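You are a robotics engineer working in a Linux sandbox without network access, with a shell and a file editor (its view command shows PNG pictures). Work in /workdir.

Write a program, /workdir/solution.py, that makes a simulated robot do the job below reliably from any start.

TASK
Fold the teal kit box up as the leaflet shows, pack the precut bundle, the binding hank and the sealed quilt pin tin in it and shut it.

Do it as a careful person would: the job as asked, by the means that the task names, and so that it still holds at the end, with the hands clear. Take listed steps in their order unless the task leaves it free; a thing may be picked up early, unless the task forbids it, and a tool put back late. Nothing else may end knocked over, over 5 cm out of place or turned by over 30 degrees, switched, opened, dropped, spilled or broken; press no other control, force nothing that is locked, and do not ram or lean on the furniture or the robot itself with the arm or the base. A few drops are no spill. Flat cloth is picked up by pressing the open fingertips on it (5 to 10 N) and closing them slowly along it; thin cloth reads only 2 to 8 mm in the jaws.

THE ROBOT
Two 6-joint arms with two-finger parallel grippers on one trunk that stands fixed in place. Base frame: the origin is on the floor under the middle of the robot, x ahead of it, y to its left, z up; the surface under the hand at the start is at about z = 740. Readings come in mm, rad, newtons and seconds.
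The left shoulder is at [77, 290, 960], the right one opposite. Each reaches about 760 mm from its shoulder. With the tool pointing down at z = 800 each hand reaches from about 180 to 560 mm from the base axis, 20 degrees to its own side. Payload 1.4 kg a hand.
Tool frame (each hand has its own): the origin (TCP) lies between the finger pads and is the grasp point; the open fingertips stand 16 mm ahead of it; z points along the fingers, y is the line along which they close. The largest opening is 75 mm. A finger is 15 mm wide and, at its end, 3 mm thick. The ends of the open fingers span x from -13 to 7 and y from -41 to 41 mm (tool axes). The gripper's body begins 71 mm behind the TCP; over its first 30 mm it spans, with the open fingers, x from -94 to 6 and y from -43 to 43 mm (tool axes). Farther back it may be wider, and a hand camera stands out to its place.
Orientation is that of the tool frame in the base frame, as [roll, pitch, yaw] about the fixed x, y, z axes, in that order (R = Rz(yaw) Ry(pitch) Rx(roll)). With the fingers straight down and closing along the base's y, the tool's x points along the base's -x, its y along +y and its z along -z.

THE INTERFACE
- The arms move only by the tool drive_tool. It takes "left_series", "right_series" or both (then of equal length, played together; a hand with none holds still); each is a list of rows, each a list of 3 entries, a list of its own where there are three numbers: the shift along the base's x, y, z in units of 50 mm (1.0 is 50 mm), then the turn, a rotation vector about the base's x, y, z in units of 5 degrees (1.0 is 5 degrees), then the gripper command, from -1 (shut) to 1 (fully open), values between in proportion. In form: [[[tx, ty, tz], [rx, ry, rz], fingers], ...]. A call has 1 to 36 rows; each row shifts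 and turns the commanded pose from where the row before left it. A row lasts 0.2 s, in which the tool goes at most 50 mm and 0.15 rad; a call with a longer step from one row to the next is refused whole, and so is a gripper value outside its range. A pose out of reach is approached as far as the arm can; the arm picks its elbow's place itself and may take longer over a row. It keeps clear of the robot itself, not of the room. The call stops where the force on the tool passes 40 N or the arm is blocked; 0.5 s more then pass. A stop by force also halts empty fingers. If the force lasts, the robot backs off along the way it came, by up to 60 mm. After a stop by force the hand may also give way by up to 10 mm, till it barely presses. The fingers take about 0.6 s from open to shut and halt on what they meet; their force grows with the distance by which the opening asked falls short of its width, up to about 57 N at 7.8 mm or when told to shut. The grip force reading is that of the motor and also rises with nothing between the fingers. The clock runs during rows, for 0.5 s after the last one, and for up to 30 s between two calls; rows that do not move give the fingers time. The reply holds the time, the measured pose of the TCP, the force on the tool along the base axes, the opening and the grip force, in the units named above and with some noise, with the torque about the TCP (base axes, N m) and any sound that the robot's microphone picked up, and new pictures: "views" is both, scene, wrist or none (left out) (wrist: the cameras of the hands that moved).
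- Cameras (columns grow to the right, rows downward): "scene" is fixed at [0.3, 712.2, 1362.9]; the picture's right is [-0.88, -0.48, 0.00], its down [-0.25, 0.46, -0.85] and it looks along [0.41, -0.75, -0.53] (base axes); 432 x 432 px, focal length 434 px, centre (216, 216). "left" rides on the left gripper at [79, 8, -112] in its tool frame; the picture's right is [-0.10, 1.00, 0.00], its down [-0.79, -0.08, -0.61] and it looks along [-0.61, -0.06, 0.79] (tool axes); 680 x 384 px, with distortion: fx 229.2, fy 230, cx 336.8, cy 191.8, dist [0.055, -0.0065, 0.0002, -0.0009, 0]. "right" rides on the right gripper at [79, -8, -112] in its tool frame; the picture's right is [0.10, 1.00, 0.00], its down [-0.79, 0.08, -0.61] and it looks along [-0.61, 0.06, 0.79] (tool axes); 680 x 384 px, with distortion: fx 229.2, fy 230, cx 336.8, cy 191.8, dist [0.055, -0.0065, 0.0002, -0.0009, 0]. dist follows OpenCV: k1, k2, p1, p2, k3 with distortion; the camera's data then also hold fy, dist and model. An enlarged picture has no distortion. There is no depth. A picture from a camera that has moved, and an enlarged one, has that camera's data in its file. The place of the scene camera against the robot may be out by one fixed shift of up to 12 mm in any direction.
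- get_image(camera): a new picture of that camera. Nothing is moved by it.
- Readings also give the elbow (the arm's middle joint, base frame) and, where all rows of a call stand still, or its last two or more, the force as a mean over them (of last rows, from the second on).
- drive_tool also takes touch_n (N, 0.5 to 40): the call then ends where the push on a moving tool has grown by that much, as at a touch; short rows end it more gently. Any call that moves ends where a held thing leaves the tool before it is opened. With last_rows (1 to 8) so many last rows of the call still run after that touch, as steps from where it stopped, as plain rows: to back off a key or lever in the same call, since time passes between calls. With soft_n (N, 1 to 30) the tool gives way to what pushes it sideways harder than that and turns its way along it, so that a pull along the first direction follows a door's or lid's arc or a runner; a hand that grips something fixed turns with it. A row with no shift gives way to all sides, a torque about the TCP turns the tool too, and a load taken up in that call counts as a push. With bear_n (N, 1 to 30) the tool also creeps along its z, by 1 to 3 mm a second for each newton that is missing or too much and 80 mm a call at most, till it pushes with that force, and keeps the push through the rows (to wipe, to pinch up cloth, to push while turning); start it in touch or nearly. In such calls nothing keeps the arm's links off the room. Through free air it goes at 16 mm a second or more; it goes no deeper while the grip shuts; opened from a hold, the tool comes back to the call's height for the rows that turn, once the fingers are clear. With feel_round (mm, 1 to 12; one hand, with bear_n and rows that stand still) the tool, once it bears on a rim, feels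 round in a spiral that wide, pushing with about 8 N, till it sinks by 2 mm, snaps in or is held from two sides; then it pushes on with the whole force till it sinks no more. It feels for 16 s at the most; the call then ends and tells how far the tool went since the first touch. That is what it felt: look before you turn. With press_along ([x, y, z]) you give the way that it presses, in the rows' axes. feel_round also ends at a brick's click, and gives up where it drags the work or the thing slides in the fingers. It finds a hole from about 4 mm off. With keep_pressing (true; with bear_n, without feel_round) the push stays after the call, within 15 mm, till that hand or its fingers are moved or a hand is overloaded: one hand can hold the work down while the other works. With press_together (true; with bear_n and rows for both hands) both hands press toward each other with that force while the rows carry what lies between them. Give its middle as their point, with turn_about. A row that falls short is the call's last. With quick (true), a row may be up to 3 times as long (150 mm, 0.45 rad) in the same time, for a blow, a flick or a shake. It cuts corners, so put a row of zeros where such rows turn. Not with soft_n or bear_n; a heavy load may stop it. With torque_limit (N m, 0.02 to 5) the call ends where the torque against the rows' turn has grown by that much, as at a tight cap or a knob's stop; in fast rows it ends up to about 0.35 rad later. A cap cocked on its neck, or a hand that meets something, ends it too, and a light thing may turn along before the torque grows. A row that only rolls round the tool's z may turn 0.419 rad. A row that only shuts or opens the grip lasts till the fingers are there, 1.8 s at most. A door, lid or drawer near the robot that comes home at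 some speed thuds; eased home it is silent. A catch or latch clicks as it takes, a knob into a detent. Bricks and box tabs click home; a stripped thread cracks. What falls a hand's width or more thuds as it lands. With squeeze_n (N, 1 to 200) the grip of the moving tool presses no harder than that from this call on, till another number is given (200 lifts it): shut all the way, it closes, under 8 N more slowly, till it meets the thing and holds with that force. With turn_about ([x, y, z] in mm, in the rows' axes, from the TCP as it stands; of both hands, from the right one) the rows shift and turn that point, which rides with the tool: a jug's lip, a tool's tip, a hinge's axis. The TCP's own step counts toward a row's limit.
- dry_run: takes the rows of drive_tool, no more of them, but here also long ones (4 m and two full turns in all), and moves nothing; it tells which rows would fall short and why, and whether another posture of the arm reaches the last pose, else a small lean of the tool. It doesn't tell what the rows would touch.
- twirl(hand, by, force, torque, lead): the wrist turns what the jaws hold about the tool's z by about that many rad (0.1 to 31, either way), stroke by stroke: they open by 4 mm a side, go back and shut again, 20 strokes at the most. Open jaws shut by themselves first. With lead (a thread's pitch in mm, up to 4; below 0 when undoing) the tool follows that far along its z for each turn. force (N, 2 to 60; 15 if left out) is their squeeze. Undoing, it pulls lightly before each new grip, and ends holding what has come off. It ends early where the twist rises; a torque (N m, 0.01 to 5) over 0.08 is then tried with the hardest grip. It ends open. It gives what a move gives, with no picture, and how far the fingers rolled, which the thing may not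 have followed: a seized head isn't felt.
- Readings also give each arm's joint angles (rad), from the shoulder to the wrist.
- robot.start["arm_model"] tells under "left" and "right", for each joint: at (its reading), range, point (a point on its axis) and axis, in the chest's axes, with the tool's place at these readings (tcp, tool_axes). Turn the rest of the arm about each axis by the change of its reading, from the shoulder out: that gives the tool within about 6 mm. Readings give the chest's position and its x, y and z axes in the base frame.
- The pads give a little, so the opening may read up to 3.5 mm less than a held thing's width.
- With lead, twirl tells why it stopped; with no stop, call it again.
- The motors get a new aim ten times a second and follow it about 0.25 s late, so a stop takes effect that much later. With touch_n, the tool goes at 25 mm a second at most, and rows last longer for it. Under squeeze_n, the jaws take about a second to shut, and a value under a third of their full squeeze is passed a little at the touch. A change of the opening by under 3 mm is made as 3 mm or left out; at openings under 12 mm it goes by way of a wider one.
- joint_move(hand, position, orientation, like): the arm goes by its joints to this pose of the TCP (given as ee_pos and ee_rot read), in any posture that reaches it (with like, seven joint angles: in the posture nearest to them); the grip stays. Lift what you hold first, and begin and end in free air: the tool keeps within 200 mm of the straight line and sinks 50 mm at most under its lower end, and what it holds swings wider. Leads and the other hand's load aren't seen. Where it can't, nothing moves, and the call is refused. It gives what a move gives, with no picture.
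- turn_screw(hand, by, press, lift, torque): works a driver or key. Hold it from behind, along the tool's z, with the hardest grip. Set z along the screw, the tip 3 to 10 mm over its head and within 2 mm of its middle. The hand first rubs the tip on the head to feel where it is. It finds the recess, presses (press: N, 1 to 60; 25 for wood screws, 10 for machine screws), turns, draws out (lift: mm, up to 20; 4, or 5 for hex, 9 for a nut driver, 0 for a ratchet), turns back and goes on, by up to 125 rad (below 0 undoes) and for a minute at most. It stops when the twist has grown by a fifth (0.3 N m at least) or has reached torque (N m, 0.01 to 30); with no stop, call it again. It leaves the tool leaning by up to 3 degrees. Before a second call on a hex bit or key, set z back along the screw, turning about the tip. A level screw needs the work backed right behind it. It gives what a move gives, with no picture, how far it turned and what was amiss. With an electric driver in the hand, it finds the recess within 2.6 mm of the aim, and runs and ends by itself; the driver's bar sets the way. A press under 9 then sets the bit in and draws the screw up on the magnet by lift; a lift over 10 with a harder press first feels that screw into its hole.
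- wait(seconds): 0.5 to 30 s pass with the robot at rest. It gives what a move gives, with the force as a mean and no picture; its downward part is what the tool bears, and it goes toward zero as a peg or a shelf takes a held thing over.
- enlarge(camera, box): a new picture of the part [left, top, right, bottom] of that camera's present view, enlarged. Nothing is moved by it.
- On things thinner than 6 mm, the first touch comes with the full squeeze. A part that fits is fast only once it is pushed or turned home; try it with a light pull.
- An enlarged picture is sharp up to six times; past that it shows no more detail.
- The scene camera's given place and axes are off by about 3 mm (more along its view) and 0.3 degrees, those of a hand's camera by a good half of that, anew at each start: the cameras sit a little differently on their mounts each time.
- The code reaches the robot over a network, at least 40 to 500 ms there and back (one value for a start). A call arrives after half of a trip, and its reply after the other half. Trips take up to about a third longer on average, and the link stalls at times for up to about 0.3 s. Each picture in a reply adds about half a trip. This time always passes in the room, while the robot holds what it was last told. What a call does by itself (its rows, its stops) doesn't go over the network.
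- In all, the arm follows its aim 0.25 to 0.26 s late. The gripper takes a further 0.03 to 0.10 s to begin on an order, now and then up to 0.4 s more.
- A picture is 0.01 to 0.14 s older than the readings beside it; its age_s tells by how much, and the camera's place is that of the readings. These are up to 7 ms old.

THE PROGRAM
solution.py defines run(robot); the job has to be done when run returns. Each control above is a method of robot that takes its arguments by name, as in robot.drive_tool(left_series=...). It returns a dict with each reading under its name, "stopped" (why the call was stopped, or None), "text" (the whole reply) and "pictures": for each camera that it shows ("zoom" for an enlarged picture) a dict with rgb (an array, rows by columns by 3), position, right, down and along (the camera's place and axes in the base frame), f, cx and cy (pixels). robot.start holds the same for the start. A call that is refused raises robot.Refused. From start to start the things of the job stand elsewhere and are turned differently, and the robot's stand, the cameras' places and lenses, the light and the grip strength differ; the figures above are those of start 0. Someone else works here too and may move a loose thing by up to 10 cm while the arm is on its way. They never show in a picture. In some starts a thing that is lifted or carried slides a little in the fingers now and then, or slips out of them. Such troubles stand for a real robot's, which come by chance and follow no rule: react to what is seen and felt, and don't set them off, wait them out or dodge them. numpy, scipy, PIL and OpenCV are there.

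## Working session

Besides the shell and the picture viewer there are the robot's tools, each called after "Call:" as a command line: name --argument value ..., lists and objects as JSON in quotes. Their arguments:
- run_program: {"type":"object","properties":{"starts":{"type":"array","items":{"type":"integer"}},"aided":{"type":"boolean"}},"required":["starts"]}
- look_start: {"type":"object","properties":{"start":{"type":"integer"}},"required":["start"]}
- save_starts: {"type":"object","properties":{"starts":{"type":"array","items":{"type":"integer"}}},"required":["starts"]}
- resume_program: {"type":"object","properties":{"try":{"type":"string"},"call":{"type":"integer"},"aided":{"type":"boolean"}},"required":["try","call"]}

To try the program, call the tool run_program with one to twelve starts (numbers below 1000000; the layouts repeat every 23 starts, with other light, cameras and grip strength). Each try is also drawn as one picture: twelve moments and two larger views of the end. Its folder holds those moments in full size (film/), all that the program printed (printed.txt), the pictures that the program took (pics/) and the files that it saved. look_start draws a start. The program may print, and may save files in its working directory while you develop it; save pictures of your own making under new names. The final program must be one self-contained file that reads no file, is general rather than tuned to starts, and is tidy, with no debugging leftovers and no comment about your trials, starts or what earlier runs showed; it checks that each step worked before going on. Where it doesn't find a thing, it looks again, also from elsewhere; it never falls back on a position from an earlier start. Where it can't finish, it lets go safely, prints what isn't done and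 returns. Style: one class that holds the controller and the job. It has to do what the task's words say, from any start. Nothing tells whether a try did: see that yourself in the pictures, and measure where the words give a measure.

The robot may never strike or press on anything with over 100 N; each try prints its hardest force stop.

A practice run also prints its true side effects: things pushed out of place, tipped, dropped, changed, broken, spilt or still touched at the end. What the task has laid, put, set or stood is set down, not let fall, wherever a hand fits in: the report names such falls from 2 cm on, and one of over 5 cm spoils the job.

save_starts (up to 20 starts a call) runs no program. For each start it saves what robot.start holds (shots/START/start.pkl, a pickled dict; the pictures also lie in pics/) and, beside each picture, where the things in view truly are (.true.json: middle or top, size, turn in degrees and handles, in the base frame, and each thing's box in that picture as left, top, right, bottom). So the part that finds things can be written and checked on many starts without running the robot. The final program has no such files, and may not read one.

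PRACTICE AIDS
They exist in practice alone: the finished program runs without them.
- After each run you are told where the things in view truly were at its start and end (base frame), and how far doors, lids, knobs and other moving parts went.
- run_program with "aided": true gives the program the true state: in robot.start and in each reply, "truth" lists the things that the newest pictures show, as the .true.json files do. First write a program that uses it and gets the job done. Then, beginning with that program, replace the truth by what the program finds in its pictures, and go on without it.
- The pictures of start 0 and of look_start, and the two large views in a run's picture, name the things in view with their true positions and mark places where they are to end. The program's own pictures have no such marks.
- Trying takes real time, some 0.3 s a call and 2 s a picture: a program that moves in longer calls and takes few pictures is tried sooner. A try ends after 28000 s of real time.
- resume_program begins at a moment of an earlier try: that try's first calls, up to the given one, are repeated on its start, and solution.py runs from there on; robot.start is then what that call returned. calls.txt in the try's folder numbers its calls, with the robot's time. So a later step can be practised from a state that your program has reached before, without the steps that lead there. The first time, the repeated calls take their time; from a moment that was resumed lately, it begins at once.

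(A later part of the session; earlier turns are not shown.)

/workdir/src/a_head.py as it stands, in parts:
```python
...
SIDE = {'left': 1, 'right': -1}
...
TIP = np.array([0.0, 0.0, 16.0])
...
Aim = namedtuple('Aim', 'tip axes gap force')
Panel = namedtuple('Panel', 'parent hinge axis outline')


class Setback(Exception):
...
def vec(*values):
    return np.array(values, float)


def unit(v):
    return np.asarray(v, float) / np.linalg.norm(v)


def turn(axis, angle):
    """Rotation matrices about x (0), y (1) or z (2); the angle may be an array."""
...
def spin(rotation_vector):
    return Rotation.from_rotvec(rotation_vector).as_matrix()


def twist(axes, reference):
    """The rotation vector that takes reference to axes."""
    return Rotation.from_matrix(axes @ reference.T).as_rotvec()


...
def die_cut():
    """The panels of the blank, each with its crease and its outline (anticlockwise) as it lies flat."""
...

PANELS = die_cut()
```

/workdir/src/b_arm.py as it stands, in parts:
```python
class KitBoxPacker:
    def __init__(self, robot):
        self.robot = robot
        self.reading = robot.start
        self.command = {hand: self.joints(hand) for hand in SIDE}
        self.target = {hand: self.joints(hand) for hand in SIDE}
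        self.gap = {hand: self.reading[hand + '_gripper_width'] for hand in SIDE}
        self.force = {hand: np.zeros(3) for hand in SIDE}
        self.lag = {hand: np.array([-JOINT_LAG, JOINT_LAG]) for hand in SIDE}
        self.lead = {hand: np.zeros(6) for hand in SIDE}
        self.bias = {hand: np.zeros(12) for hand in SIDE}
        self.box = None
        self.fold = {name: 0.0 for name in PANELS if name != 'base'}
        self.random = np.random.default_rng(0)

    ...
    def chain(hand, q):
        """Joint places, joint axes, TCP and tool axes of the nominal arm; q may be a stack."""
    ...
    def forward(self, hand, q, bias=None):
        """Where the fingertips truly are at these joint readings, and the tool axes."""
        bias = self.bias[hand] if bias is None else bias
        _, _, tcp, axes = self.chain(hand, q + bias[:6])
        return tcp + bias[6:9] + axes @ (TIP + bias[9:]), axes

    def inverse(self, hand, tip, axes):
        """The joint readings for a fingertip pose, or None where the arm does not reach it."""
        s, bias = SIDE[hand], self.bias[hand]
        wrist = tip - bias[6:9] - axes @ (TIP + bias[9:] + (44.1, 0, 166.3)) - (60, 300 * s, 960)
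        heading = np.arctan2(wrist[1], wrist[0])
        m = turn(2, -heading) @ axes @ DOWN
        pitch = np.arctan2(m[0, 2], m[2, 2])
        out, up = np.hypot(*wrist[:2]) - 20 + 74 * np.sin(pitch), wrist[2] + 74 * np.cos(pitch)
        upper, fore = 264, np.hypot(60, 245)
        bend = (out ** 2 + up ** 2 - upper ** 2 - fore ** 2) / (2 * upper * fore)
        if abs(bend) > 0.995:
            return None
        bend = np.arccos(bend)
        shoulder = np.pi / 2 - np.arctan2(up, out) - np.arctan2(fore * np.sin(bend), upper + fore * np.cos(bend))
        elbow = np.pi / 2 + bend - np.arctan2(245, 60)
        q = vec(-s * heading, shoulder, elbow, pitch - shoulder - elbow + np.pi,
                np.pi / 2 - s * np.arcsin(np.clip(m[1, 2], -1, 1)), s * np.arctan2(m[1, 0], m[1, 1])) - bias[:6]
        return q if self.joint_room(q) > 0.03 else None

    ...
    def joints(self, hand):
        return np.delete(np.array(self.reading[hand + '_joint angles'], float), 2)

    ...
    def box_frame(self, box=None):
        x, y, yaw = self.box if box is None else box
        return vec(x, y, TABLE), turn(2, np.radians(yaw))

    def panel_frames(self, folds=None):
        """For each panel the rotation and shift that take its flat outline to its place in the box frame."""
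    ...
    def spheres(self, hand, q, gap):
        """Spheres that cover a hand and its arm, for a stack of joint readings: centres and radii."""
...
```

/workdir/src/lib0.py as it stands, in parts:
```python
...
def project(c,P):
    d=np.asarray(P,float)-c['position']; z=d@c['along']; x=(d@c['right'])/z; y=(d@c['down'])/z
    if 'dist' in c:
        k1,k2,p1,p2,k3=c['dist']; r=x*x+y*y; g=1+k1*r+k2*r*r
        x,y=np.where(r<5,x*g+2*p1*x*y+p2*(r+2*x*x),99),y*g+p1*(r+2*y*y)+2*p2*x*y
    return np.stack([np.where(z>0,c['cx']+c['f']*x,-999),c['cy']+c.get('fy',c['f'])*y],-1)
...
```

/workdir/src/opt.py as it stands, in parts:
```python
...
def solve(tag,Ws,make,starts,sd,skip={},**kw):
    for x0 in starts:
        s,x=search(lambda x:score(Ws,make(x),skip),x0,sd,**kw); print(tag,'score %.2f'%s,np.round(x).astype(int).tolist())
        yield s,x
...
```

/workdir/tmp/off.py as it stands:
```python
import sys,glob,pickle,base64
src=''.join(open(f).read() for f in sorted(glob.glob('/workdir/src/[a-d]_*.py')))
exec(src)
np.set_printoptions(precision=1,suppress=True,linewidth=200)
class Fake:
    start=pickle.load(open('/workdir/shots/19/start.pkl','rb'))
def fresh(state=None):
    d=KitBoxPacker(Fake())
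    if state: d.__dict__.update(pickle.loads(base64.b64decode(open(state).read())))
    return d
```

```bash
cd /workdir && git init -q 2>/dev/null; mv src/c_fold.py src/d_fold.py && python3 - <<'E'
s=open('src/a_head.py').read()
s=s.replace("""Panel = namedtuple('Panel', 'parent hinge axis outline')
""","""Panel = namedtuple('Panel', 'parent hinge axis outline')
View = namedtuple('View', 'camera rgb teal hidden place axes focal centre')
""")
s=s.replace("""PANELS = die_cut()
""",'''def rim_points(step=5):
    """Points along the outline of every panel: the panel's number, x, y and the outward normal."""
    rows = []
    for number, panel in enumerate(PANELS.values()):
        for a, b in zip(panel.outline, np.roll(panel.outline, -1, 0)):
            count, way = max(1, round(np.linalg.norm(b - a) / step)), unit(b - a)
            rows += [(number, *(a + (b - a) * (i + 0.5) / count), way[1], -way[0]) for i in range(count)]
    return np.array(rows)


def project(view, points):
    """Pixels and depths of points."""
    local = (points - view.place) @ view.axes
    return view.centre + view.focal * local[..., :2] / np.maximum(local[..., 2:], 1), local[..., 2]


def sample(image, pixels, outside=0):
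    pixels = np.clip(pixels, -9, 9000).astype(np.float32).reshape(len(pixels), -1, 2)
    return cv2.remap(image, pixels, None, cv2.INTER_LINEAR, borderValue=outside).squeeze()


def nudged(view, change):
    """A view whose camera is shifted and then turned about its own place."""
    return view._replace(place=view.place + change[:3], axes=spin(change[3:]) @ view.axes)


PANELS = die_cut()
RIM = rim_points()
''')
open('src/a_head.py','w').write(s)
E
cat > src/c_see.py <<'E'

    # ---------------------------------------------------------------- seeing the card

    def mount(self, hand, picture):
        """The place and axes of a hand's camera from its fingertips, as the robot gives them."""
        tool = Rotation.from_euler('xyz', self.reading[hand + '_ee_rot']).as_matrix()
        axes = np.column_stack([picture[key] for key in ('right', 'down', 'along')])
        return (np.array(picture['position']) - self.reading[hand + '_ee_pos']) @ tool - TIP, tool.T @ axes

    def view(self, camera, picture):
        """A picture without distortion, with how teal each pixel is and which ones the arms hide."""
        rgb, focal, centre = picture['rgb'], picture['f'], vec(picture['cx'], picture['cy']) - 0.5
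        if picture.get('dist') is not None:
            lens = np.array([[focal, 0, centre[0]], [0, picture['fy'], centre[1]], [0, 0, 1]])
            ideal = np.array([[focal, 0, centre[0]], [0, focal, centre[1]], [0, 0, 1]])
            rgb = cv2.undistort(rgb, lens, np.array(picture['dist'], float), None, ideal)
        if camera in SIDE:
            place, axes = self.camera_pose(camera, self.joints(camera), self.mount(camera, picture))
        else:
            place = picture['position'] + self.scene_error[:3]
            axes = spin(self.scene_error[3:]) @ np.column_stack([picture[key] for key in ('right', 'down', 'along')])
        red, green, blue = np.moveaxis(cv2.GaussianBlur(rgb.astype(np.float32), (0, 0), 0.6), -1, 0)
        teal = (np.minimum(green, 1.15 * blue) - red) / (green + 25)
        view = View(camera, rgb, teal, np.zeros(teal.shape, np.uint8), place, axes, focal, centre)
        for hand in SIDE:
            centres, radii = self.spheres(hand, self.joints(hand)[None], self.reading[hand + '_gripper_width'])
            margin = 3 if hand == camera else 10
            for pixel, depth, radius in zip(*project(view, centres[0]), radii + margin):
                if depth > 1.3 * radius and np.abs(pixel).max() < 3000:
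                    cv2.circle(view.hidden, tuple(pixel.astype(int).tolist()), int(focal * radius / depth), 1, -1)
        view.hidden[(teal > 0.25) & (cv2.blur((teal > 0.25).astype(np.float32), (5, 5)) > 0.9)] = 0
        return view

    def camera_pose(self, hand, q, mount, bias=None):
        bias = self.bias[hand] if bias is None else bias
        tip, tool = self.forward(hand, q, bias)
        return tip + tool @ (mount[0] + bias[9:12]), tool @ spin(bias[12:15]) @ mount[1]

    def placed_panels(self, box, folds):
        """Rotations and shifts, stacked, that take the flat panels to their places in the base frame."""
        origin, frame = self.box_frame(box)
        axes, shifts = map(np.array, zip(*self.panel_frames(folds).values()))
        return frame @ axes, origin + shifts @ frame.T

    @staticmethod
    def faces_seen(view, axes, shifts):
        """For each panel the height in the flat blank of the face that is turned to the camera."""
        return 3.0 * (np.einsum('ij,ij->i', view.place - shifts, axes[..., 2]) > 1.5)

    def silhouette(self, view, axes, shifts, scale=1):
        mask = np.zeros([size // scale for size in view.teal.shape], np.uint8)
        for panel, turned, shift, face in zip(PANELS.values(), axes, shifts, self.faces_seen(view, axes, shifts)):
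            corners = panel.outline @ turned[:, :2].T + shift + face * turned[:, 2]
            depth = (corners - view.place) @ view.axes[:, 2] - 15
            if depth.min() < 0:
                cut = [[a] * bool(da > 0) + [a + (b - a) * da / (da - db)] * bool(da * db < 0)
                       for a, b, da, db in zip(corners, np.roll(corners, -1, 0), depth, np.roll(depth, -1) + 1e-9)]
                corners = np.array(sum(cut, []))
            if len(corners):
                pixels = (project(view, corners)[0] + 0.5) / scale - 0.5
                cv2.fillPoly(mask, [np.round(pixels * 8).astype(np.int32)], 1, shift=3)
        return mask

    def match_rim(self, view, axes, shifts, span):
        """Finds the teal's edge within span pixels of the model's silhouette.

        Gives the panel and flat point of each match, its pixel and the edge's normal there.
        """
        panel = RIM[:, 0].astype(int)
        flat = np.column_stack([RIM[:, 1:3], self.faces_seen(view, axes, shifts)[panel]])
        steps = flat, flat + RIM[:, [4, 3, 3]] * (-1, 1, 0), flat + RIM[:, [3, 4, 4]] * (1, 1, 0)
        (pixel, depth), (ahead, _), (beyond, _) = (
            project(view, np.einsum('nij,nj->ni', axes[panel], points) + shifts[panel]) for points in steps)
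        normal = (ahead - pixel)[:, ::-1] * (1, -1)
        normal *= (np.sign(((beyond - pixel) * normal).sum(1)) / (np.linalg.norm(normal, axis=1) + 1e-9))[:, None]

        def across(image, offsets, outside=0):
            return sample(image, pixel[:, None] + normal[:, None] * offsets[:, None], outside)

        covered = across(self.silhouette(view, axes, shifts), vec(2, 3.5, 5)).any(1)
        offsets = np.arange(-span - 1, span + 1.1, 0.25)
        profile = across(view.teal, offsets, np.nan)
        drop = np.nan_to_num(profile[:, :-8] - profile[:, 8:]) * (across(view.hidden, offsets[4:-4], 1) == 0)
        best = np.argmax(drop * np.exp(-0.5 * (offsets[4:-4] / span) ** 2), 1)
        good = (depth > 30) & ~covered & (drop[np.arange(len(best)), best] > 0.11) & (across(view.hidden, vec(-2, 2), 1) == 0).all(1)
        return panel[good], flat[good], (pixel + normal * offsets[4:-4][best, None])[good], normal[good]

    def fit(self, views, doubts, box_doubt=(8, 8, 3), camera_doubt=2.5, spans=(12, 7, 4, 3)):
        """Fits the box's pose, the creases named in doubts and the cameras' poses to the teal's edges.

        Doubts are in mm and degrees. Gives the pose, the creases, the views as corrected and the misfits.
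        """
        camera_doubts = np.repeat([camera_doubt, camera_doubt / 300], 3)
        scale = np.concatenate([box_doubt, list(doubts.values())] + [camera_doubts] * len(views))
        first = 3 + len(doubts)

        def unpack(x):
            x = x * scale
            return (self.box + x[:3], {name: self.fold[name] + change for name, change in zip(doubts, x[3:])},
                    [nudged(view, change) for view, change in zip(views, x[first:].reshape(-1, 6))])

        def misfits(x):
            box, folds, cameras = unpack(x)
            axes, shifts = self.placed_panels(box, folds)
            return np.concatenate([
                ((project(view, np.einsum('nij,nj->ni', axes[panel], flat) + shifts[panel])[0] - pixel) * normal).sum(1)
                for view, (panel, flat, pixel, normal) in zip(cameras, matches)])

        x = np.zeros(len(scale))
        for span in spans:
            box, folds, cameras = unpack(x)
            matches = [self.match_rim(view, *self.placed_panels(box, folds), span) for view in cameras]
            here = misfits(x)
            slopes = np.column_stack([(misfits(x + 1e-3 * step) - here) / 1e-3 for step in np.eye(len(x))])
            change = np.zeros(len(x))
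            for width in span * vec(1, 0.5, 0.25, 0.17, 0.17):
                weighted = slopes.T / (1 + ((here + slopes @ change) / width) ** 2) / (0.5 * span) ** 2
                change = -np.linalg.solve(weighted @ slopes + np.eye(len(x)), weighted @ here + x)
            x = x + change
        spread = np.sqrt(np.diag(np.linalg.inv(weighted @ slopes + np.eye(len(x))))) * scale
        return *unpack(x), misfits(x), spread
E
python3 - <<'E'
s=open('/workdir/src/b_arm.py').read()
s=s.replace("self.bias = {hand: np.zeros(12) for hand in SIDE}","self.bias = {hand: np.zeros(15) for hand in SIDE}\n        self.scene_error = np.zeros(6)")
s=s.replace("return tcp + bias[6:9] + axes @ (TIP + bias[9:]), axes","return tcp + bias[6:9] + axes @ TIP, axes")
s=s.replace("axes @ (TIP + bias[9:] + (44.1, 0, 166.3))","axes @ (TIP + (44.1, 0, 166.3))")
open('/workdir/src/b_arm.py','w').write(s)
E
cat >> tmp/off.py <<'E'
from PIL import Image
def load(d,f):
    D=pickle.load(open(f,'rb')); d.reading=D['reading']; return D,d.view('scene' if D['cam']=='zoom' else D['cam'],D['pic'])
def overlay(d,v,box,folds,k=1):
    im=cv2.resize(v.rgb,None,fx=k,fy=k); A,S=d.placed_panels(box,folds); h=cv2.resize(v.hidden,None,fx=k,fy=k)>0; im[h]=im[h]*.6+vec(60,0,60)
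    for p,a,s,z in zip(PANELS.values(),A,S,d.faces_seen(v,A,S)):
        u,dep=project(v,p.outline@a[:,:2].T+s+z*a[:,2])
        if dep.min()>15: cv2.polylines(im,[np.round(((u+.5)*k-.5)*8).astype('i4')],True,(255,255,0),1,cv2.LINE_AA,3)
    for u in d.match_rim(v,A,S,3)[2]: cv2.circle(im,tuple(np.round((u+.5)*k-.5).astype(int).tolist()),1,(255,0,0),-1)
    return im
def sheet(ims,cols=2,w=None):
    if w: ims=[cv2.resize(i,(w,i.shape[0]*w//i.shape[1]),interpolation=cv2.INTER_AREA) for i in ims]
    H=max(i.shape[0] for i in ims); ims=[np.pad(i,((0,H-i.shape[0]),(0,0),(0,0))) for i in ims]
    while len(ims)%cols: ims.append(ims[0]*0)
    Image.fromarray(np.vstack([np.hstack(ims[i:i+cols]) for i in range(0,len(ims),cols)])).save('/workdir/tmp/a.png')
E
grep -n "def project" -A8 src/lib0.py
cat > tmp/t2.py <<'E'
exec(open('/workdir/tmp/off.py').read())
import time
d=fresh('runs/023_start19/state_a.txt'); d.bias={h:np.r_[b[:9],np.zeros(6)] for h,b in d.bias.items()}; d.scene_error=np.zeros(6)
out=[];ims=[]
for f in sorted(glob.glob('runs/024_start19/p*t.pkl')):
    D,v=load(d,f); t=time.time()
    box,folds,(w,),res,sp=d.fit([v],{},(1e-3,)*3,30,(20,12,7,4,3,3))
    h=D['cam']; print(f[-13:-4],len(res),'%.2f %.2f'%(np.median(abs(res)),(abs(res)<1).mean()),w.place-v.place,np.degrees(twist(w.axes,v.axes)),sp[3:6],'%.2fs'%(time.time()-t))
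    if len(res)>100 and np.median(abs(res))<.4: out.append((h,d.joints(h),d.mount(h,D['pic']),w.place,w.axes,D['reading']))
    ims.append(overlay(d,w,box,folds))
pickle.dump(out,open('tmp/wide.pkl','wb')); sheet(ims[2::12],2)
E
python3 tmp/t2.py
```

```text
38:def project(c,P):
39-    d=np.asarray(P,float)-c['position']; z=d@c['along']; x=(d@c['right'])/z; y=(d@c['down'])/z
40-    if 'dist' in c:
41-        k1,k2,p1,p2,k3=c['dist']; r=x*x+y*y; g=1+k1*r+k2*r*r
42-        x,y=np.where(r<5,x*g+2*p1*x*y+p2*(r+2*x*x),99),y*g+p1*(r+2*y*y)+2*p2*x*y
43-    return np.stack([np.where(z>0,c['cx']+c['f']*x,-999),c['cy']+c.get('fy',c['f'])*y],-1)
44-class Dev:
45-    def __init__(s,robot,cmd=None):
46-        s.robot=robot; s.r=robot.start; s.log=[]; s.n=0; s.T={}
p027_left 220 0.27 0.93 [-1.6 -2.4  1.6] [-0.1 -0.4  0.8] [0.7 0.5 0.7] 0.05s
p028_left 202 0.25 0.95 [ 0.2 -0.2 -0.2] [ 0.2 -0.4  0.6] [0.8 0.7 0.9] 0.05s
p029_left 138 0.25 0.80 [-0.3 -4.4  1. ] [ 0.3 -0.4  0.5] [0.5 1.  0.8] 0.05s
p030_left 167 0.28 0.87 [-7.  -0.7 -0.3] [-0.5 -0.   0.5] [1.  1.  0.8] 0.05s
p031_left 254 0.26 0.91 [-3.4 -3.6  3. ] [-0.2 -0.2  0.4] [0.8 0.4 0.6] 0.05s
p032_left 149 0.25 0.93 [-6.7  0.6 -1.1] [-0.  -0.2  0.8] [0.6 0.6 0.4] 0.05s
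p033_left 169 0.25 0.95 [-1.1 -4.   2.8] [-0.1  0.3 -0. ] [0.5 0.3 0.8] 0.06s
p034_left 216 0.28 0.89 [-5.6 -1.2  1. ] [-0.1  0.4  0.7] [0.6 0.3 0.6] 0.05s
p035_left 215 0.24 0.96 [ 1.2 -1.3  0.7] [ 0.1 -0.   0.5] [1.  1.4 1.3] 0.05s
p036_left 174 0.24 0.90 [-2.  -4.4  0.8] [0.1 0.1 0.5] [0.5 0.6 0.5] 0.05s
p037_left 174 0.28 0.86 [-2.5 -2.8  2.6] [-0.1 -0.3  0.6] [0.8 0.5 0.7] 0.05s
p038_left 170 0.22 0.98 [-1.3 -3.7 -1.2] [ 0.1 -0.2  0.8] [0.9 0.7 1.2] 0.05s
p039_left 175 0.23 0.98 [-1.3 -4.1 -0.5] [ 0.1 -0.1  0.5] [0.5 0.6 1.4] 0.05s
p040_left 236 0.23 0.95 [ 0.6 -2.9  3.3] [-0.  -0.2  0.3] [0.6 0.7 0.6] 0.05s
p041_left 173 0.24 0.94 [-3.9  3.8 -1.3] [-0.2 -0.1  0.4] [2.1 1.6 0.7] 0.05s
p042_left 231 0.25 0.94 [-0.8 -2.8  1.2] [ 0.2 -0.1  0.5] [0.8 0.8 0.9] 0.06s
p043_left 159 0.23 0.97 [-0.7 -1.   4. ] [-0.1  0.3  0.2] [1.  1.8 1.5] 0.05s
p044_left 176 0.24 0.97 [ 0.4 -2.8  3.6] [-0.1  0.4  0.5] [1.2 0.8 1.3] 0.05s
p045_left 242 0.25 0.96 [-1.5 -1.2  0.7] [ 0.1 -0.3  0.2] [0.8 0.9 0.8] 0.05s
p046_left 175 0.25 0.99 [-0.1 -2.4  2.4] [-0.1  0.2  0.6] [1.8 0.7 1.5] 0.05s
p047_left 269 0.24 0.95 [-1.5 -5.3  3.7] [-0.1  0.1  0.1] [0.5 0.4 0.6] 0.05s
p048_left 184 0.23 0.98 [ 1.5 -2.1  4.7] [ 0.1 -0.1  0.4] [1.2 1.7 2.1] 0.05s
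p049_left 190 0.25 0.88 [-1.9 -6.5  2.8] [-0.2 -0.   0.2] [0.4 0.4 0.6] 0.05s
p050_left 212 0.25 0.91 [-0.2 -6.3  4.1] [ 0.1 -0.3  0.1] [0.6 0.8 0.8] 0.05s
p051_left 224 0.25 0.95 [-0.1 -2.2  4.1] [ 0.2 -0.1  0.3] [0.6 1.  1.1] 0.05s
p052_left 162 0.24 0.96 [ 1.6 -0.6  3.1] [-0.2  0.2  0.5] [0.2 0.5 0.8] 0.05s
p053_left 234 0.25 0.94 [-7.8 -3.3  1.5] [-0.1 -0.3  0.6] [1.2 1.1 1.3] 0.05s
p054_left 210 0.24 0.92 [-0.  -1.3  0.5] [ 0.3 -0.1  0.7] [0.8 1.3 0.9] 0.06s
p055_left 201 0.22 0.99 [-2.7  0.9 -1.1] [-0.1  0.2  0.5] [0.6 1.3 1.2] 0.05s
p056_left 199 0.24 0.90 [-1.8 -2.7  0.8] [ 0.2 -0.2  0.6] [0.6 0.4 0.4] 0.05s
p057_left 56 0.29 0.91 [-1.1 -2.2 -1.1] [-0.1 -0.   0.5] [0.8 0.7 1.5] 0.05s
p058_left 215 0.25 0.98 [ 1.  -1.5  1.2] [0.  0.2 0.5] [1.  1.4 1.3] 0.05s
p059_left 201 0.24 0.88 [-4.1 -1.7  1.7] [0.2 0.  0.6] [0.8 0.6 0.8] 0.05s
p060_left 201 0.25 0.90 [-1.1 -0.5  0.2] [-0.1 -0.5  0.1] [0.8 0.6 0.9] 0.05s
061_right 184 0.25 0.93 [ 3.7 -2.7  1.2] [ 0.  -0.2  0.5] [1.3 1.2 0.9] 0.05s
062_right 218 0.23 0.95 [ 0.3 -1.1  0.1] [-0.  -0.3  0.1] [1.1 0.9 0.8] 0.06s
063_right 194 0.23 0.97 [-1.3 -1.  -0.5] [-0.4 -0.1  0.7] [0.9 0.7 1. ] 0.05s
064_right 200 0.23 0.95 [ 1.7 -1.4  3.1] [-0.4  0.1 -0. ] [1.6 1.1 1. ] 0.05s
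065_right 262 0.25 0.93 [ 2.5 -3.   1.6] [-0.2 -0.   0.5] [0.9 0.9 0.6] 0.05s
066_right 200 0.23 0.92 [-1.4 -3.2 -0.9] [-0.1 -0.2  0.4] [1.  1.6 0.7] 0.05s
067_right 106 0.25 0.90 [-3.1 -0.2  1.1] [-0.3  0.3  0. ] [1.1 1.  1.7] 0.05s
068_right 34 0.26 0.74 [-19.2 -22.6   2.4] [ 6.5 -3.2 -1.4] [5.2 1.9 1.3] 0.05s
069_right 114 0.52 0.67 [ -6.2 -79.6  -5.6] [7.4 0.3 3.6] [2.2 3.6 2.2] 0.05s
070_right 225 0.25 1.00 [1.2 3.6 1.7] [-0.1  0.   0.4] [1.2 0.7 1.7] 0.05s
071_right 161 0.23 0.96 [ 2.5 -0.7  0.8] [-0.4 -0.   0.8] [0.6 0.7 0.7] 0.05s
072_right 205 0.25 0.94 [2.6 1.7 2.5] [0.  0.  0.7] [0.7 0.6 0.7] 0.05s
073_right 114 0.20 0.98 [-1.2 -1.6 -1.7] [-0.  -0.3  0.4] [0.7 0.9 0.8] 0.05s
074_right 244 0.25 0.97 [2.5 2.5 3.1] [-0.1  0.1  0.6] [0.9 0.7 1. ] 0.05s
075_right 165 0.23 0.95 [ 1.5 -1.6 -0. ] [-0.3  0.   0.8] [0.7 0.8 0.7] 0.05s
076_right 193 0.24 0.91 [ 1.  -2.5  0.4] [ 0.1 -0.1  0.4] [0.5 0.8 0.6] 0.05s
077_right 191 0.25 0.98 [3.4 1.7 3.3] [-0.2 -0.2  0.6] [1.1 0.9 1.3] 0.05s
078_right 172 0.24 0.98 [0.9 0.9 1.7] [-0.2 -0.4  0.1] [1.5 0.9 1.2] 0.05s
079_right 270 0.26 0.89 [-1.7 -3.2 -1.6] [-0.4 -0.2  0.5] [0.9 1.  0.6] 0.05s
080_right 213 0.24 1.00 [3.  1.3 1.8] [-0.2  0.2  0.4] [1.7 1.  1.7] 0.05s
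081_right 125 0.20 0.97 [-2.5 -2.  -0.5] [-0.1  0.1  0.3] [1.6 0.9 0.8] 0.05s
082_right 234 0.23 0.98 [-2.8  0.4 -0.4] [-0.1 -0.3  0.1] [1.1 0.9 0.8] 0.05s
083_right 228 0.25 1.00 [ 1.8 -1.5  0.6] [-0.5 -0.2  0.5] [0.8 0.9 0.6] 0.05s
084_right 193 0.23 0.95 [ 0.4 -0.5  1.5] [-0.1 -0.   0.9] [1.4 1.1 0.6] 0.05s
085_right 202 0.24 0.97 [ 3.3 -0.2  3.9] [-0.1 -0.1  0. ] [0.9 0.8 1. ] 0.05s
086_right 172 0.24 0.92 [-5.8 -2.6 -1.8] [-0.2 -0.2  0.8] [0.4 0.5 0.3] 0.05s
087_right 194 0.23 0.97 [-1.3 -2.2 -0.5] [-0.1 -0.   0.2] [1.  0.8 0.8] 0.05s
088_right 208 0.26 0.95 [-5.6 -5.  -5. ] [-0.4 -0.5  0.3] [0.7 0.8 1.1] 0.05s
089_right 148 0.23 0.97 [-6.1 -3.3 -0.4] [-0.  -0.8  0.3] [2.6 1.2 0.6] 0.05s
090_right 187 0.25 0.99 [6.2 0.6 4.9] [-0.6  0.   0.7] [1.7 0.8 1.5] 0.05s
091_right 177 0.25 0.93 [-0.9  0.2  0.1] [ 0.1 -0.1  0.3] [1.  0.9 0.7] 0.05s
092_right 211 0.24 0.94 [5.  1.2 4.3] [-0.  -0.4  0.5] [1.2 0.8 1.6] 0.05s
093_right 234 0.25 0.99 [1.8 1.6 1.9] [ 0.  -0.3  0.8] [1.3 1.4 1.5] 0.05s
094_right 186 0.24 0.93 [-4.4 -5.  -2.4] [-0.1 -0.2  0.5] [1.  1.3 0.5] 0.05s
```

View /workdir/tmp/a.png

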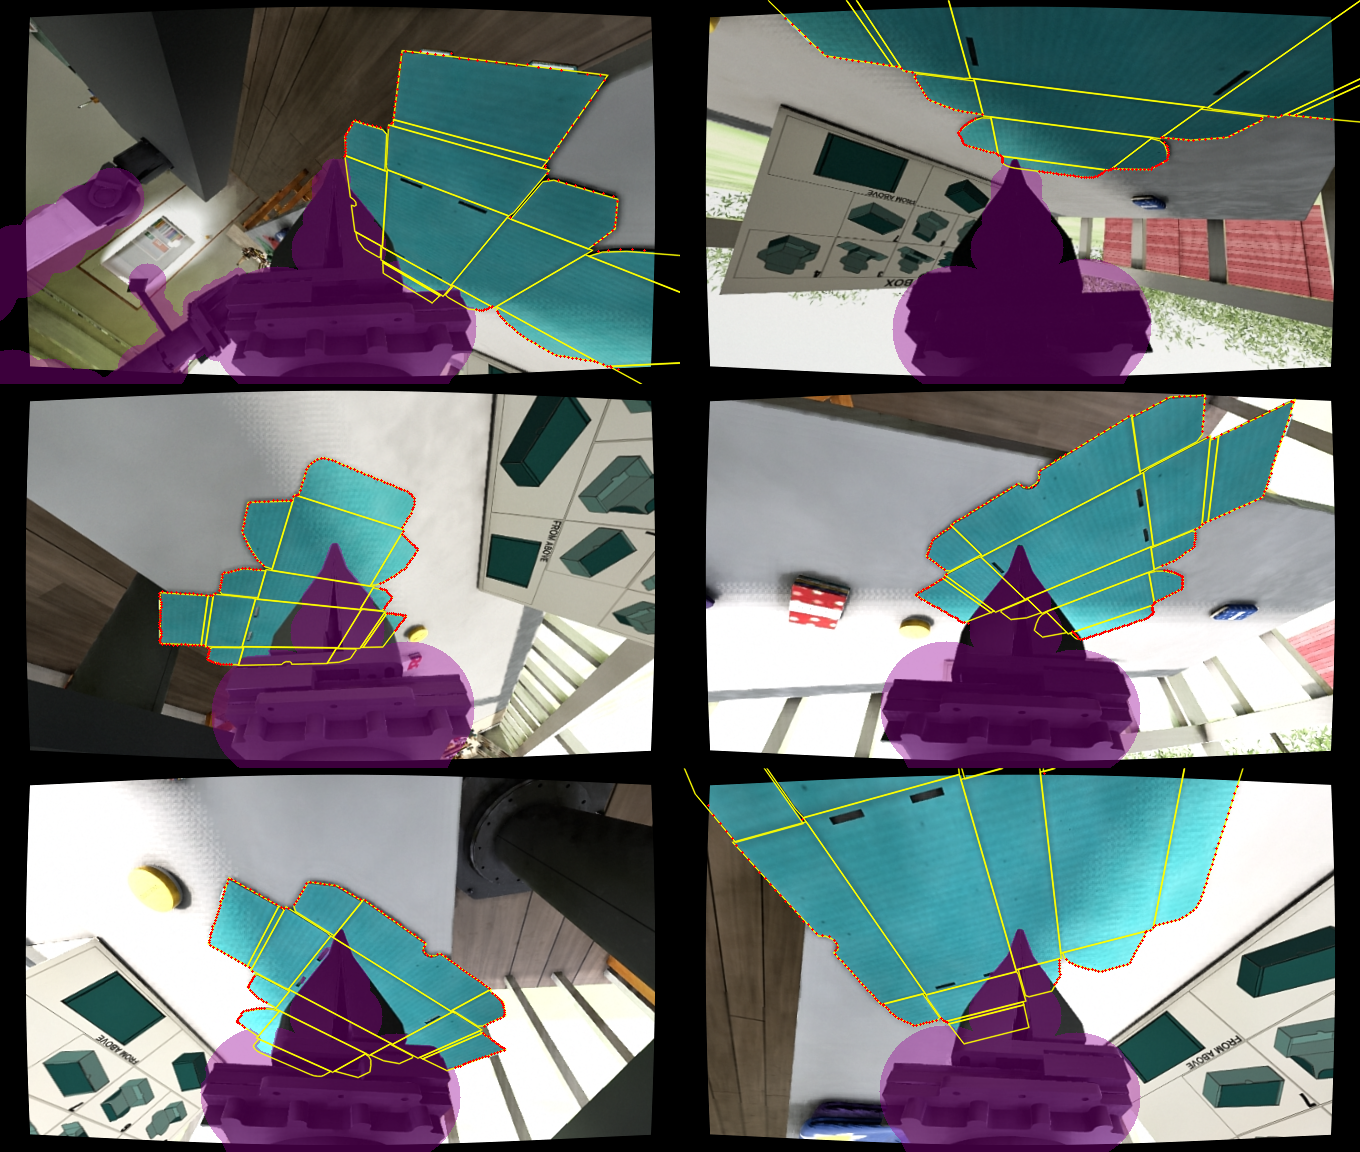

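```bash
cd /workdir && cat > tmp/t3.py <<'E'
exec(open('/workdir/tmp/off.py').read())
np.set_printoptions(precision=2)
d=fresh('runs/023_start19/state_a.txt'); DATA=pickle.load(open('tmp/wide.pkl','rb'))
def grav(h,q):
    P,A,tcp,R=d.chain(h,q); tau=np.zeros(6)
    for m,p,n in ((1.0,(P[1]+P[2])/2,2),(.6,P[2],2),(.7,(P[2]+P[3])/2,3),(.4,P[3],3),(.4,P[4],4),(.9,tcp+R@vec(-40,0,-100),6)):
        tau[:n]+=np.cross(A[:n],p-P[:n])[:,2]*-9.81*m/1000
    return tau
G=[grav(x[0],x[1]) for x in DATA]
PREV=[np.sign(x[1]-y[1]) for x,y in zip(DATA,DATA[:1]+DATA)]
def model(use):
    names={'off':(6,.06),'base':(3,5),'cam':(3,2),'rot':(3,.004),'flex':(6,.01),'back':(6,.01),'dir':(6,.01),'scale':(6,.02),'link':(4,3),'btilt':(2,.01)}
    sc=np.concatenate([vec(3,3,1)]+[np.full(names[u][0],names[u][1]) for u in use]*2)
    def parts(x):
        x=x*sc; k=3; out={}
        for h in SIDE:
            out[h]={n:np.zeros(v[0]) for n,v in names.items()}
            for u in use: out[h][u]=x[k:k+names[u][0]]; k+=names[u][0]
        return x[:3],out
    o=d.box_frame()[0]
    def f(x,raw=False):
        b,M=parts(x); Rb=turn(2,np.radians(b[2])); r=[]
        for (h,q,mt,place,axes,_),g,pv in zip(DATA,G,PREV):
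            m=M[h]; qq=q+m['off']+m['flex']*g+m['back']*np.tanh(g/.05)+m['dir']*pv+m['scale']*(q-vec(0,.8,1,1.5,1.57,0))
            P,A,tcp,R=d.chain(h,qq); tip=tcp+R@TIP+m['base']+m['link'][0]*unit(P[2]-P[1])+m['link'][1]*unit(P[3]-P[2])+m['link'][2]*unit(P[4]-P[3])+m['link'][3]*A[3]
            T=spin(vec(*m['btilt'],0)); tip=P[0]+T@(tip-P[0]); R=T@R
            Rt=Rb@axes@(spin(m['rot'])@mt[1]).T; pt=o+vec(*b[:2],0)+Rb@(place-o)-Rt@(mt[0]+m['cam'])
            r.append(np.r_[pt-tip,np.degrees(twist(Rt,R))*3])
        return np.array(r) if raw else np.r_[np.ravel(r),x]
    s=least_squares(f,np.zeros(len(sc)),loss='soft_l1',max_nfev=12); r=f(s.x,True); b,M=parts(s.x)
    print(use,'rms',np.sqrt((r**2).mean(0)),'p90',np.percentile(np.linalg.norm(r[:,:3],axis=1),90).round(1),b)
    for h in SIDE: print('   ',h,*[f"{u}={M[h][u]*(1000 if u in('flex','back','dir','scale','rot','btilt') else 57.3 if u=='off' else 1)}" for u in use])
for use in (['off'],['off','cam','rot'],['off','base','cam','rot'],['off','cam','rot','flex'],['off','cam','rot','flex','back'],['off','cam','rot','flex','back','dir'],['off','cam','rot','flex','back','scale'],['off','cam','rot','flex','back','link','base','btilt']): model(use)
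E
python3 tmp/t3.py
```

```text
['off'] rms [1.68 2.32 1.26 0.53 0.77 0.72] p90 4.4 [17.26  3.61  0.69]
    left off=[-0.27 -0.4   0.17 -3.37  0.82  1.45]
    right off=[ 1.07  0.41 -0.8  -4.94  1.01 -3.3 ]
['off', 'cam', 'rot'] rms [1.51 1.79 1.31 0.52 0.78 0.7 ] p90 3.8 [17.68  2.79  0.57]
    left off=[-0.24 -0.44  0.29 -3.4   0.75  1.38] cam=[-2.13  0.03  0.14] rot=[-1.31 -0.77 -0.06]
    right off=[ 1.01  0.06 -0.48 -4.91  0.96 -3.23] cam=[-1.1  -0.75  1.43] rot=[1.27 0.67 0.25]
['off', 'base', 'cam', 'rot'] rms [1.51 1.73 1.18 0.48 0.73 0.69] p90 3.7 [10.04 -0.11  0.14]
    left off=[-0.02 -0.49  0.87 -3.88  0.69  1.18] base=[-4.74 -2.25  2.07] cam=[-1.9   0.35  0.24] rot=[-1.24 -1.2  -0.25]
    right off=[ 0.24  0.27 -0.18 -5.36  0.91 -3.53] base=[-10.9    2.66   2.78] cam=[-0.95 -0.81  1.58] rot=[ 1.1  -0.29  0.25]
['off', 'cam', 'rot', 'flex'] rms [1.36 1.62 1.11 0.57 0.77 0.69] p90 3.5 [16.51  3.15  0.56]
    left off=[-0.22 -1.69  0.5  -3.56  0.72  1.39] cam=[-2.25  0.06  1.  ] rot=[-1.76  0.11 -0.07] flex=[-0.    1.4   1.08  6.35  7.64  0.21]
    right off=[ 1.11 -1.19 -0.06 -4.95  0.96 -3.11] cam=[-1.11 -0.71  2.59] rot=[1.22 1.68 0.23] flex=[ 0.    1.47 -0.39  8.42  3.57  0.29]
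['off', 'cam', 'rot', 'flex', 'back'] rms [1.36 1.61 1.11 0.58 0.77 0.69] p90 3.5 [16.47  3.2   0.57]
    left off=[-0.22 -1.63  0.56 -3.61  0.74  1.4 ] cam=[-2.2   0.07  0.94] rot=[-1.43  0.15 -0.07] flex=[-0.    1.39  0.79  4.49  5.72  0.04] back=[-0.   -0.72  0.27  1.91  0.55  0.55]
    right off=[ 1.12 -1.16 -0.02 -4.93  0.96 -3.12] cam=[-1.1  -0.69  2.68] rot=[1.17 1.71 0.23] flex=[ 0.    1.46 -0.6   6.88  1.83  0.07] back=[-0.   -0.53 -0.01  0.84  0.58  1.72]
['off', 'cam', 'rot', 'flex', 'back', 'dir'] rms [1.11 0.93 1.   0.47 0.67 0.57] p90 2.6 [18.48  1.85  0.5 ]
    left off=[-0.22 -1.01 -0.07 -3.4   0.77  1.38] cam=[-1.63  0.18  0.38] rot=[-0.78  0.07 -0.15] flex=[-0.    1.36 -0.08  5.43  2.28 -0.02] back=[ 0.   -0.47 -0.03  1.43 -0.34 -0.74] dir=[-4.7  -1.91 -0.76 -1.32 -2.89 -3.35]
    right off=[ 0.94 -0.66 -0.45 -4.91  0.95 -3.24] cam=[-1.21 -0.82  1.87] rot=[1.54 0.38 0.29] flex=[-0.    1.14 -0.14  8.02 -0.82 -0.17] back=[-0.   -0.32 -0.22  0.14 -0.29 -3.07] dir=[-3.45 -0.53 -0.81 -0.35 -2.35 -1.76]
['off', 'cam', 'rot', 'flex', 'back', 'scale'] rms [0.95 1.15 1.07 0.75 0.74 0.74] p90 2.7 [15.57  1.28  0.39]
    left off=[ 0.53  0.25  1.41 -4.22  0.76  1.43] cam=[-1.42 -0.07 -1.09] rot=[-0.94 -0.29 -0.1 ] flex=[-0.   -1.42 -0.57  3.06  0.2  -0.1 ] back=[-0.    0.12  0.67  1.31  2.24 -1.85] scale=[-14.48   3.28 -15.12  -6.95  -3.34  -2.01]
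    right off=[ 1.33 -0.23  1.42 -5.81  1.02 -3.06] cam=[-0.95 -0.45  0.56] rot=[0.99 0.51 0.02] flex=[ 0.   -0.46 -1.58  0.48  0.65  0.04] back=[ 0.   -0.12  0.67  0.62  0.32  0.74] scale=[-10.5    2.48 -12.72  -7.03  -4.61  -0.85]
['off', 'cam', 'rot', 'flex', 'back', 'link', 'base', 'btilt'] rms [0.83 0.94 0.86 0.5  0.59 0.64] p90 2.2 [5.38 0.22 0.22]
    left off=[-0.08 -1.2   0.72 -3.55  0.41  1.31] cam=[-1.75  0.3  -1.45] rot=[-0.53  0.53 -0.28] flex=[-0.    1.34 -0.91  5.59  2.19  0.09] back=[ 0.   -0.57  0.35  0.96  2.74  1.56] link=[-4.68 -4.13 -1.    0.77] base=[-5.56 -5.99 -0.62] btilt=[ 2.95 -6.22]
    right off=[ 0.34 -0.52  0.48 -5.19  0.56 -3.42] cam=[-0.73 -1.15 -0.15] rot=[-0.08  0.53  0.34] flex=[ 0.    1.03 -2.09  4.9   1.41  0.18] back=[-0.   -0.26  0.23  0.37  1.42  3.58] link=[-3.04 -3.91 -0.9   0.59] base=[-9.09  5.3  -0.77] btilt=[-4.76 -6.98]
```

```bash
cd /workdir && sed -i 's/sc=np.concatenate(\[vec(3,3,1)\]/sc=np.concatenate([vec(3,3,1,.02,2)]/; s/x=x\*sc; k=3; out/x=x*sc; k=5; out/; s/return x\[:3\],out/return x[:5],out/; s/pt=o+vec(\*b\[:2\],0)+Rb@(place-o)-/pt=o+vec(*b[:2],b[4])+(1+b[3])*Rb@(place-o)-/; s/round(1),b)/round(1),b*(1,1,1,100,1))/' tmp/t3.py && sed -i '$d' tmp/t3.py && cat >> tmp/t3.py <<'E'
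for use in (['off'],['off','cam','rot','dir'],['off','cam','rot','flex','dir'],['off','cam','rot','flex','back','dir','link'],['off','cam','rot','flex','back','dir','scale']): model(use)
E
python3 tmp/t3.py; python3 - <<'E'
import json,glob
import numpy as np
for f in glob.glob('/workdir/shots/19/pics/*scene*.true.json'):
    J=json.load(open(f))
    for t in (J if isinstance(J,list) else J.get('things',J)): print(str(t)[:230])
E
```

```text
['off'] rms [1.19 1.21 1.16 0.51 0.76 0.7 ] p90 2.9 [19.12  1.21  0.42  1.45 -5.2 ]
    left off=[-0.31 -0.07  0.25 -3.77  0.72  1.17]
    right off=[ 0.62  0.44 -0.28 -5.37  0.93 -3.44]
['off', 'cam', 'rot', 'dir'] rms [0.81 0.63 1.03 0.49 0.59 0.51] p90 2.1 [20.13  0.91  0.45  1.43 -4.31]
    left off=[-0.32  0.22 -0.2  -3.66  0.7   1.22] cam=[ 0.36  0.52 -1.23] rot=[-0.96 -0.05 -0.29] dir=[-3.43 -0.71 -0.77 -1.43 -2.6  -3.  ]
    right off=[ 0.67  0.41 -0.44 -5.32  0.94 -3.45] cam=[ 0.82 -0.98 -0.08] rot=[0.71 0.07 0.27] dir=[-2.56  0.65 -0.12 -0.26 -1.2  -1.67]
['off', 'cam', 'rot', 'flex', 'dir'] rms [0.78 0.6  0.97 0.45 0.57 0.5 ] p90 1.9 [19.78  1.23  0.48  1.39 -2.69]
    left off=[-0.33 -0.69  0.1  -3.45  0.72  1.26] cam=[ 0.32  0.46 -0.9 ] rot=[-0.92  0.31 -0.25] flex=[-0.    1.08 -1.11  5.52  2.67 -0.1 ] dir=[-3.3  -1.64 -0.53 -0.69 -2.54 -2.89]
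    right off=[ 0.72 -0.37  0.16 -5.03  0.94 -3.42] cam=[ 0.75 -1.02  0.5 ] rot=[0.78 0.52 0.28] flex=[-0.    0.9  -2.67  7.17  2.59 -0.4 ] dir=[-2.49  0.12 -0.31  0.14 -1.13 -1.63]
['off', 'cam', 'rot', 'flex', 'back', 'dir', 'link'] rms [0.97 0.99 0.97 0.65 0.65 0.51] p90 2.4 [11.96 -0.02  0.18  0.45  0.46]
    left off=[ 0.17 -1.36  0.66 -3.32  0.77  1.44] cam=[-0.66  0.07 -1.09] rot=[-0.64 -0.15 -0.16] flex=[-0.    1.68 -2.42  3.24  0.59  0.03] back=[ 0.   -0.65  0.32  1.78  1.86  0.63] dir=[-2.93 -1.8  -0.78 -1.26 -1.92 -2.74] link=[-2.39 -2.25 -0.6  -1.57]
    right off=[ 0.81 -1.26  0.97 -4.99  1.02 -3.03] cam=[-0.49 -0.42 -0.35] rot=[ 0.35  0.18 -0.01] flex=[ 0.    1.32 -3.09  0.13  1.18  0.04] back=[ 0.   -0.61  0.47  1.27  1.25  0.83] dir=[-2.01  0.64 -0.1  -0.38 -1.42 -1.57] link=[-2.4  -3.21  0.56  2.32]
['off', 'cam', 'rot', 'flex', 'back', 'dir', 'scale'] rms [0.75 0.58 0.95 0.44 0.55 0.48] p90 1.9 [20.34  1.72  0.55  1.54 -2.54]
    left off=[-0.4  -0.39 -0.16 -3.38  0.72  1.23] cam=[ 0.53  0.48 -1.03] rot=[-0.65  0.53 -0.26] flex=[ 0.    0.66 -0.71  3.22 -1.24 -0.08] back=[ 0.   -0.19 -0.08  1.3   0.86 -2.04] dir=[-3.11 -1.68 -0.57 -0.84 -2.45 -2.37] scale=[-0.45  6.26  2.36  0.35 -0.95 -0.97]
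    right off=[ 0.74 -1.21 -0.51 -4.79  0.92 -3.47] cam=[ 0.96 -1.12  0.63] rot=[0.93 0.46 0.3 ] flex=[ 0.    2.52 -2.04  5.02  1.57 -0.07] back=[ 0.   -0.56 -0.25 -0.4   1.06 -1.18] dir=[-2.48 -0.09 -0.45  0.11 -1.18 -1.92] scale=[-0.18 -6.66  5.27 -0.91  1.42  0.33]
{'name': 'teal kit box', 'centre': [463.0, -45.0, 741.0], 'size': [196.0, 118.0, 3.0], 'yaw': -81.0, 'tilt': 0, 'foot_top_z': [740.0, 743.0], 'box': [218, 197, 278, 256]}
{'name': 'precut bundle', 'centre': [567.0, -341.0, 749.0], 'size': [55.0, 96.0, 17.0], 'yaw': 65.0, 'tilt': 0, 'foot_top_z': [740.0, 757.0], 'box': [223, 136, 262, 162]}
{'name': 'teal kit box inside', 'top': [466.0, -44.0, 743.0], 'size': [152.0, 91.0], 'yaw': -81.0}
{'name': 'binding hank', 'centre': [555.0, 411.0, 748.0], 'size': [42.0, 92.0, 16.0], 'yaw': -178.0, 'tilt': 0, 'foot_top_z': [740.0, 756.0], 'box': [113, 344, 152, 390]}
{'name': 'sealed quilt pin tin', 'centre': [630.0, -224.0, 748.0], 'size': [48.0, 48.0, 17.0], 'yaw': -167.0, 'tilt': 0, 'foot_top_z': [740.0, 757.0], 'box': [198, 161, 216, 176]}
{'name': 'teal kit box left front ear', 'centre': [357.0, 61.0, 741.0], 'handles': [[358.0, 82.0, 741.0]], 'moves': 'turns', 'axis': [0.99, 0.16, 0.0], 'pivot': [360.0, 34.0, 741.0], 'now': -0.0, 'shut_open': [90.0, 0.0], 'box': [
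{'name': 'teal kit box left wall top', 'centre': [437.0, 113.0, 741.0], 'moves': 'turns', 'axis': [0.99, 0.16, 0.0], 'pivot': [437.0, 109.0, 741.0], 'now': 0.0, 'shut_open': [90.0, 0.0], 'box': [215, 269, 267, 276]}
{'name': 'teal kit box left inner wall', 'centre': [432.0, 144.0, 741.0], 'handles': [[428.0, 165.0, 741.0]], 'moves': 'turns', 'axis': [0.99, 0.16, 0.0], 'pivot': [436.0, 116.0, 741.0], 'now': 0.0, 'shut_open': [90.0, 0.0], 'box'
{'name': 'teal kit box left outer wall', 'centre': [442.0, 81.0, 741.0], 'moves': 'turns', 'axis': [0.99, 0.16, 0.0], 'pivot': [447.0, 52.0, 741.0], 'now': -0.0, 'shut_open': [90.0, 0.0], 'box': [214, 250, 271, 275]}
{'name': 'teal kit box right front ear', 'centre': [396.0, -178.0, 741.0], 'handles': [[404.0, -198.0, 741.0]], 'moves': 'turns', 'axis': [-0.99, -0.16, 0.0], 'pivot': [390.0, -153.0, 741.0], 'now': -0.0, 'shut_open': [90.0, 0.0],
{'name': 'teal kit box front wall', 'centre': [376.0, -59.0, 741.0], 'moves': 'turns', 'axis': [-0.16, 0.99, 0.0], 'pivot': [404.0, -54.0, 741.0], 'now': 0.0, 'shut_open': [90.0, 0.0], 'box': [271, 202, 301, 258]}
{'name': 'teal kit box left back ear', 'centre': [529.0, 88.0, 741.0], 'handles': [[521.0, 108.0, 741.0]], 'moves': 'turns', 'axis': [0.99, 0.16, 0.0], 'pivot': [535.0, 63.0, 741.0], 'now': 0.0, 'shut_open': [90.0, 0.0], 'box': [1
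{'name': 'teal kit box right outer wall', 'centre': [483.0, -171.0, 741.0], 'moves': 'turns', 'axis': [-0.99, -0.16, 0.0], 'pivot': [478.0, -142.0, 741.0], 'now': -0.0, 'shut_open': [90.0, 0.0], 'box': [230, 183, 279, 201]}
{'name': 'teal kit box right wall top', 'centre': [488.0, -203.0, 741.0], 'moves': 'turns', 'axis': [-0.99, -0.16, 0.0], 'pivot': [488.0, -199.0, 741.0], 'now': 0.0, 'shut_open': [90.0, 0.0], 'box': [235, 182, 266, 186]}
{'name': 'teal kit box right inner wall', 'centre': [493.0, -234.0, 741.0], 'handles': [[497.0, -255.0, 741.0]], 'moves': 'turns', 'axis': [-0.99, -0.16, 0.0], 'pivot': [489.0, -206.0, 741.0], 'now': 0.0, 'shut_open': [90.0, 0.0],
{'name': 'teal kit box back wall', 'centre': [550.0, -31.0, 741.0], 'moves': 'turns', 'axis': [0.16, -0.99, 0.0], 'pivot': [521.0, -35.0, 741.0], 'now': -0.0, 'shut_open': [90.0, 0.0], 'box': [193, 196, 230, 250]}
```

```bash
cd /workdir && cat > tmp/t4.py <<'E'
exec(open('/workdir/tmp/t3.py').read().split('for use in (')[0])
print({h:b for h,b in d.bias.items()})
o=d.box_frame()[0]; Rb=turn(2,np.radians(.45))
for h in SIDE:
    E=[]
    for (hh,q,mt,place,axes,r) in DATA:
        if hh!=h: continue
        _,_,tcp,R=d.chain(h,q); Rt=Rb@axes@mt[1].T; pt=o+Rb@(place-o)-Rt@(mt[0]+TIP)
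        E.append(np.r_[tcp,tcp-r[h+'_ee_pos'],pt-tcp,np.degrees(twist(Rt,R)),np.degrees(q[1]+q[2]+q[3]-np.pi)])
    E=np.array(E); np.set_printoptions(precision=1); print(E[np.argsort(E[:,-1])][::3]); print(E.mean(0),E.std(0))
E
python3 tmp/t4.py
```

```text
{'left': array([ 0.01, -0.02,  0.03, -0.07,  0.01,  0.02, -8.59,  0.49, -1.84, -1.09,  0.68, -1.27]), 'right': array([ -0.01,  -0.01,   0.03,  -0.1 ,   0.01,  -0.07, -18.87,  11.59,   0.48,  -0.63,  -1.04,  -0.88])}
[[431.4 189.7 856.1   0.1   0.5  -0.1  -9.4  -8.   11.8  -2.3  -3.1   1.3 -48.2]
 [410.9 142.5 817.8   0.    0.7  -0.4  -8.6 -10.5  10.1  -2.6  -3.1   1.4 -37.1]
 [584.3 126.1 884.9   0.1   0.3   0.   -8.9  -4.4   8.9  -1.4  -3.1   1.8 -28.1]
 [361.7  93.3 855.8  -0.7   0.3  -0.6  -2.   -8.6   6.5  -1.8  -3.3   1.5 -22.8]
 [444.8 178.3 819.1  -0.1   0.2  -0.1  -5.5  -9.7   5.2  -1.8  -3.4   1.1 -16. ]
 [354.4  -5.9 905.4  -0.1  -0.3   0.1  -1.9  -8.1   1.7  -1.6  -3.    1.8 -12.5]
 [519.3  72.7 795.2  -0.1  -0.    0.5  -6.3  -5.8   3.7  -1.4  -3.5   2.   -9.8]
 [277.  -48.8 872.5   0.1  -0.3   0.4  -2.5  -9.4   2.7  -2.3  -2.6   1.7  -6.3]
 [284.8 -60.  874.6   0.1   0.2  -0.1  -3.  -10.4   3.1  -2.6  -2.4   1.6  -5.1]
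 [466.2 127.8 862.    0.    0.4  -0.3  -5.   -4.3   1.3   0.2  -2.9   1.5  -3.4]
 [424.1 143.1 808.9  -0.1   0.2  -0.4  -3.7  -8.5   4.1  -1.2  -3.7   1.6   2.3]]
[386.7  86.3 847.2   0.    0.1   0.   -5.   -7.7   4.5  -1.7  -3.1   1.6 -15.4] [85.4 78.7 31.3  0.2  0.3  0.3  2.2  2.6  4.1  0.9  0.5  0.2 13.7]
[[ 413.8  -88.7  823.    -0.3    0.3    0.    -1.4   14.9   16.3    0.7   -5.8    2.9  -37.3]
 [ 331.1  -95.4  817.3   -0.3   -0.2   -0.3    3.1   14.2   12.9    1.6   -6.6    2.6  -27.9]
 [ 389.7  -67.5  829.7    0.2    0.1   -0.    -5.3    6.7    0.9    0.    -8.     2.9  -23. ]
 [ 391.7   -0.6  860.9   -0.2   -0.2   -0.3   -1.3   15.6    2.3    2.1   -4.2    3.4  -12.2]
 [ 348.2 -130.8  857.4    0.2    0.     0.3    3.     7.9    0.     1.    -5.7    3.9   -7.7]
 [ 492.5 -114.4  908.     0.1    0.5   -0.1    1.6   15.7    3.5    1.4   -5.7    3.5   -4.5]
 [ 414.7 -199.4  845.9   -0.    -0.2   -0.3    6.2   12.5    2.9    0.7   -5.3    4.1   -3.1]
 [ 437.6  -55.9  802.8   -0.1   -0.7   -0.2   -3.9   14.8    0.5    1.4   -2.9    3.    -2.1]
 [ 275.1 -202.6  860.9   -0.6   -0.3    0.     7.7   14.1    0.6    1.8   -6.1    4.     1. ]
 [ 300.1 -163.4  837.    -0.4   -0.     0.2    4.1   10.1   -2.7    1.9   -4.7    4.1    2.4]
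 [ 383.4 -141.9  853.9    0.1   -0.2   -0.1    5.    15.    -0.     1.9   -6.4    3.5    3.9]]
[414.9 -99.6 850.7  -0.1  -0.    0.    0.7  11.8   2.7   1.1  -5.5   3.5  -9.3] [65.4 79.7 35.   0.2  0.3  0.3  4.3  3.2  6.1  1.   1.1  0.6 12.3]
```

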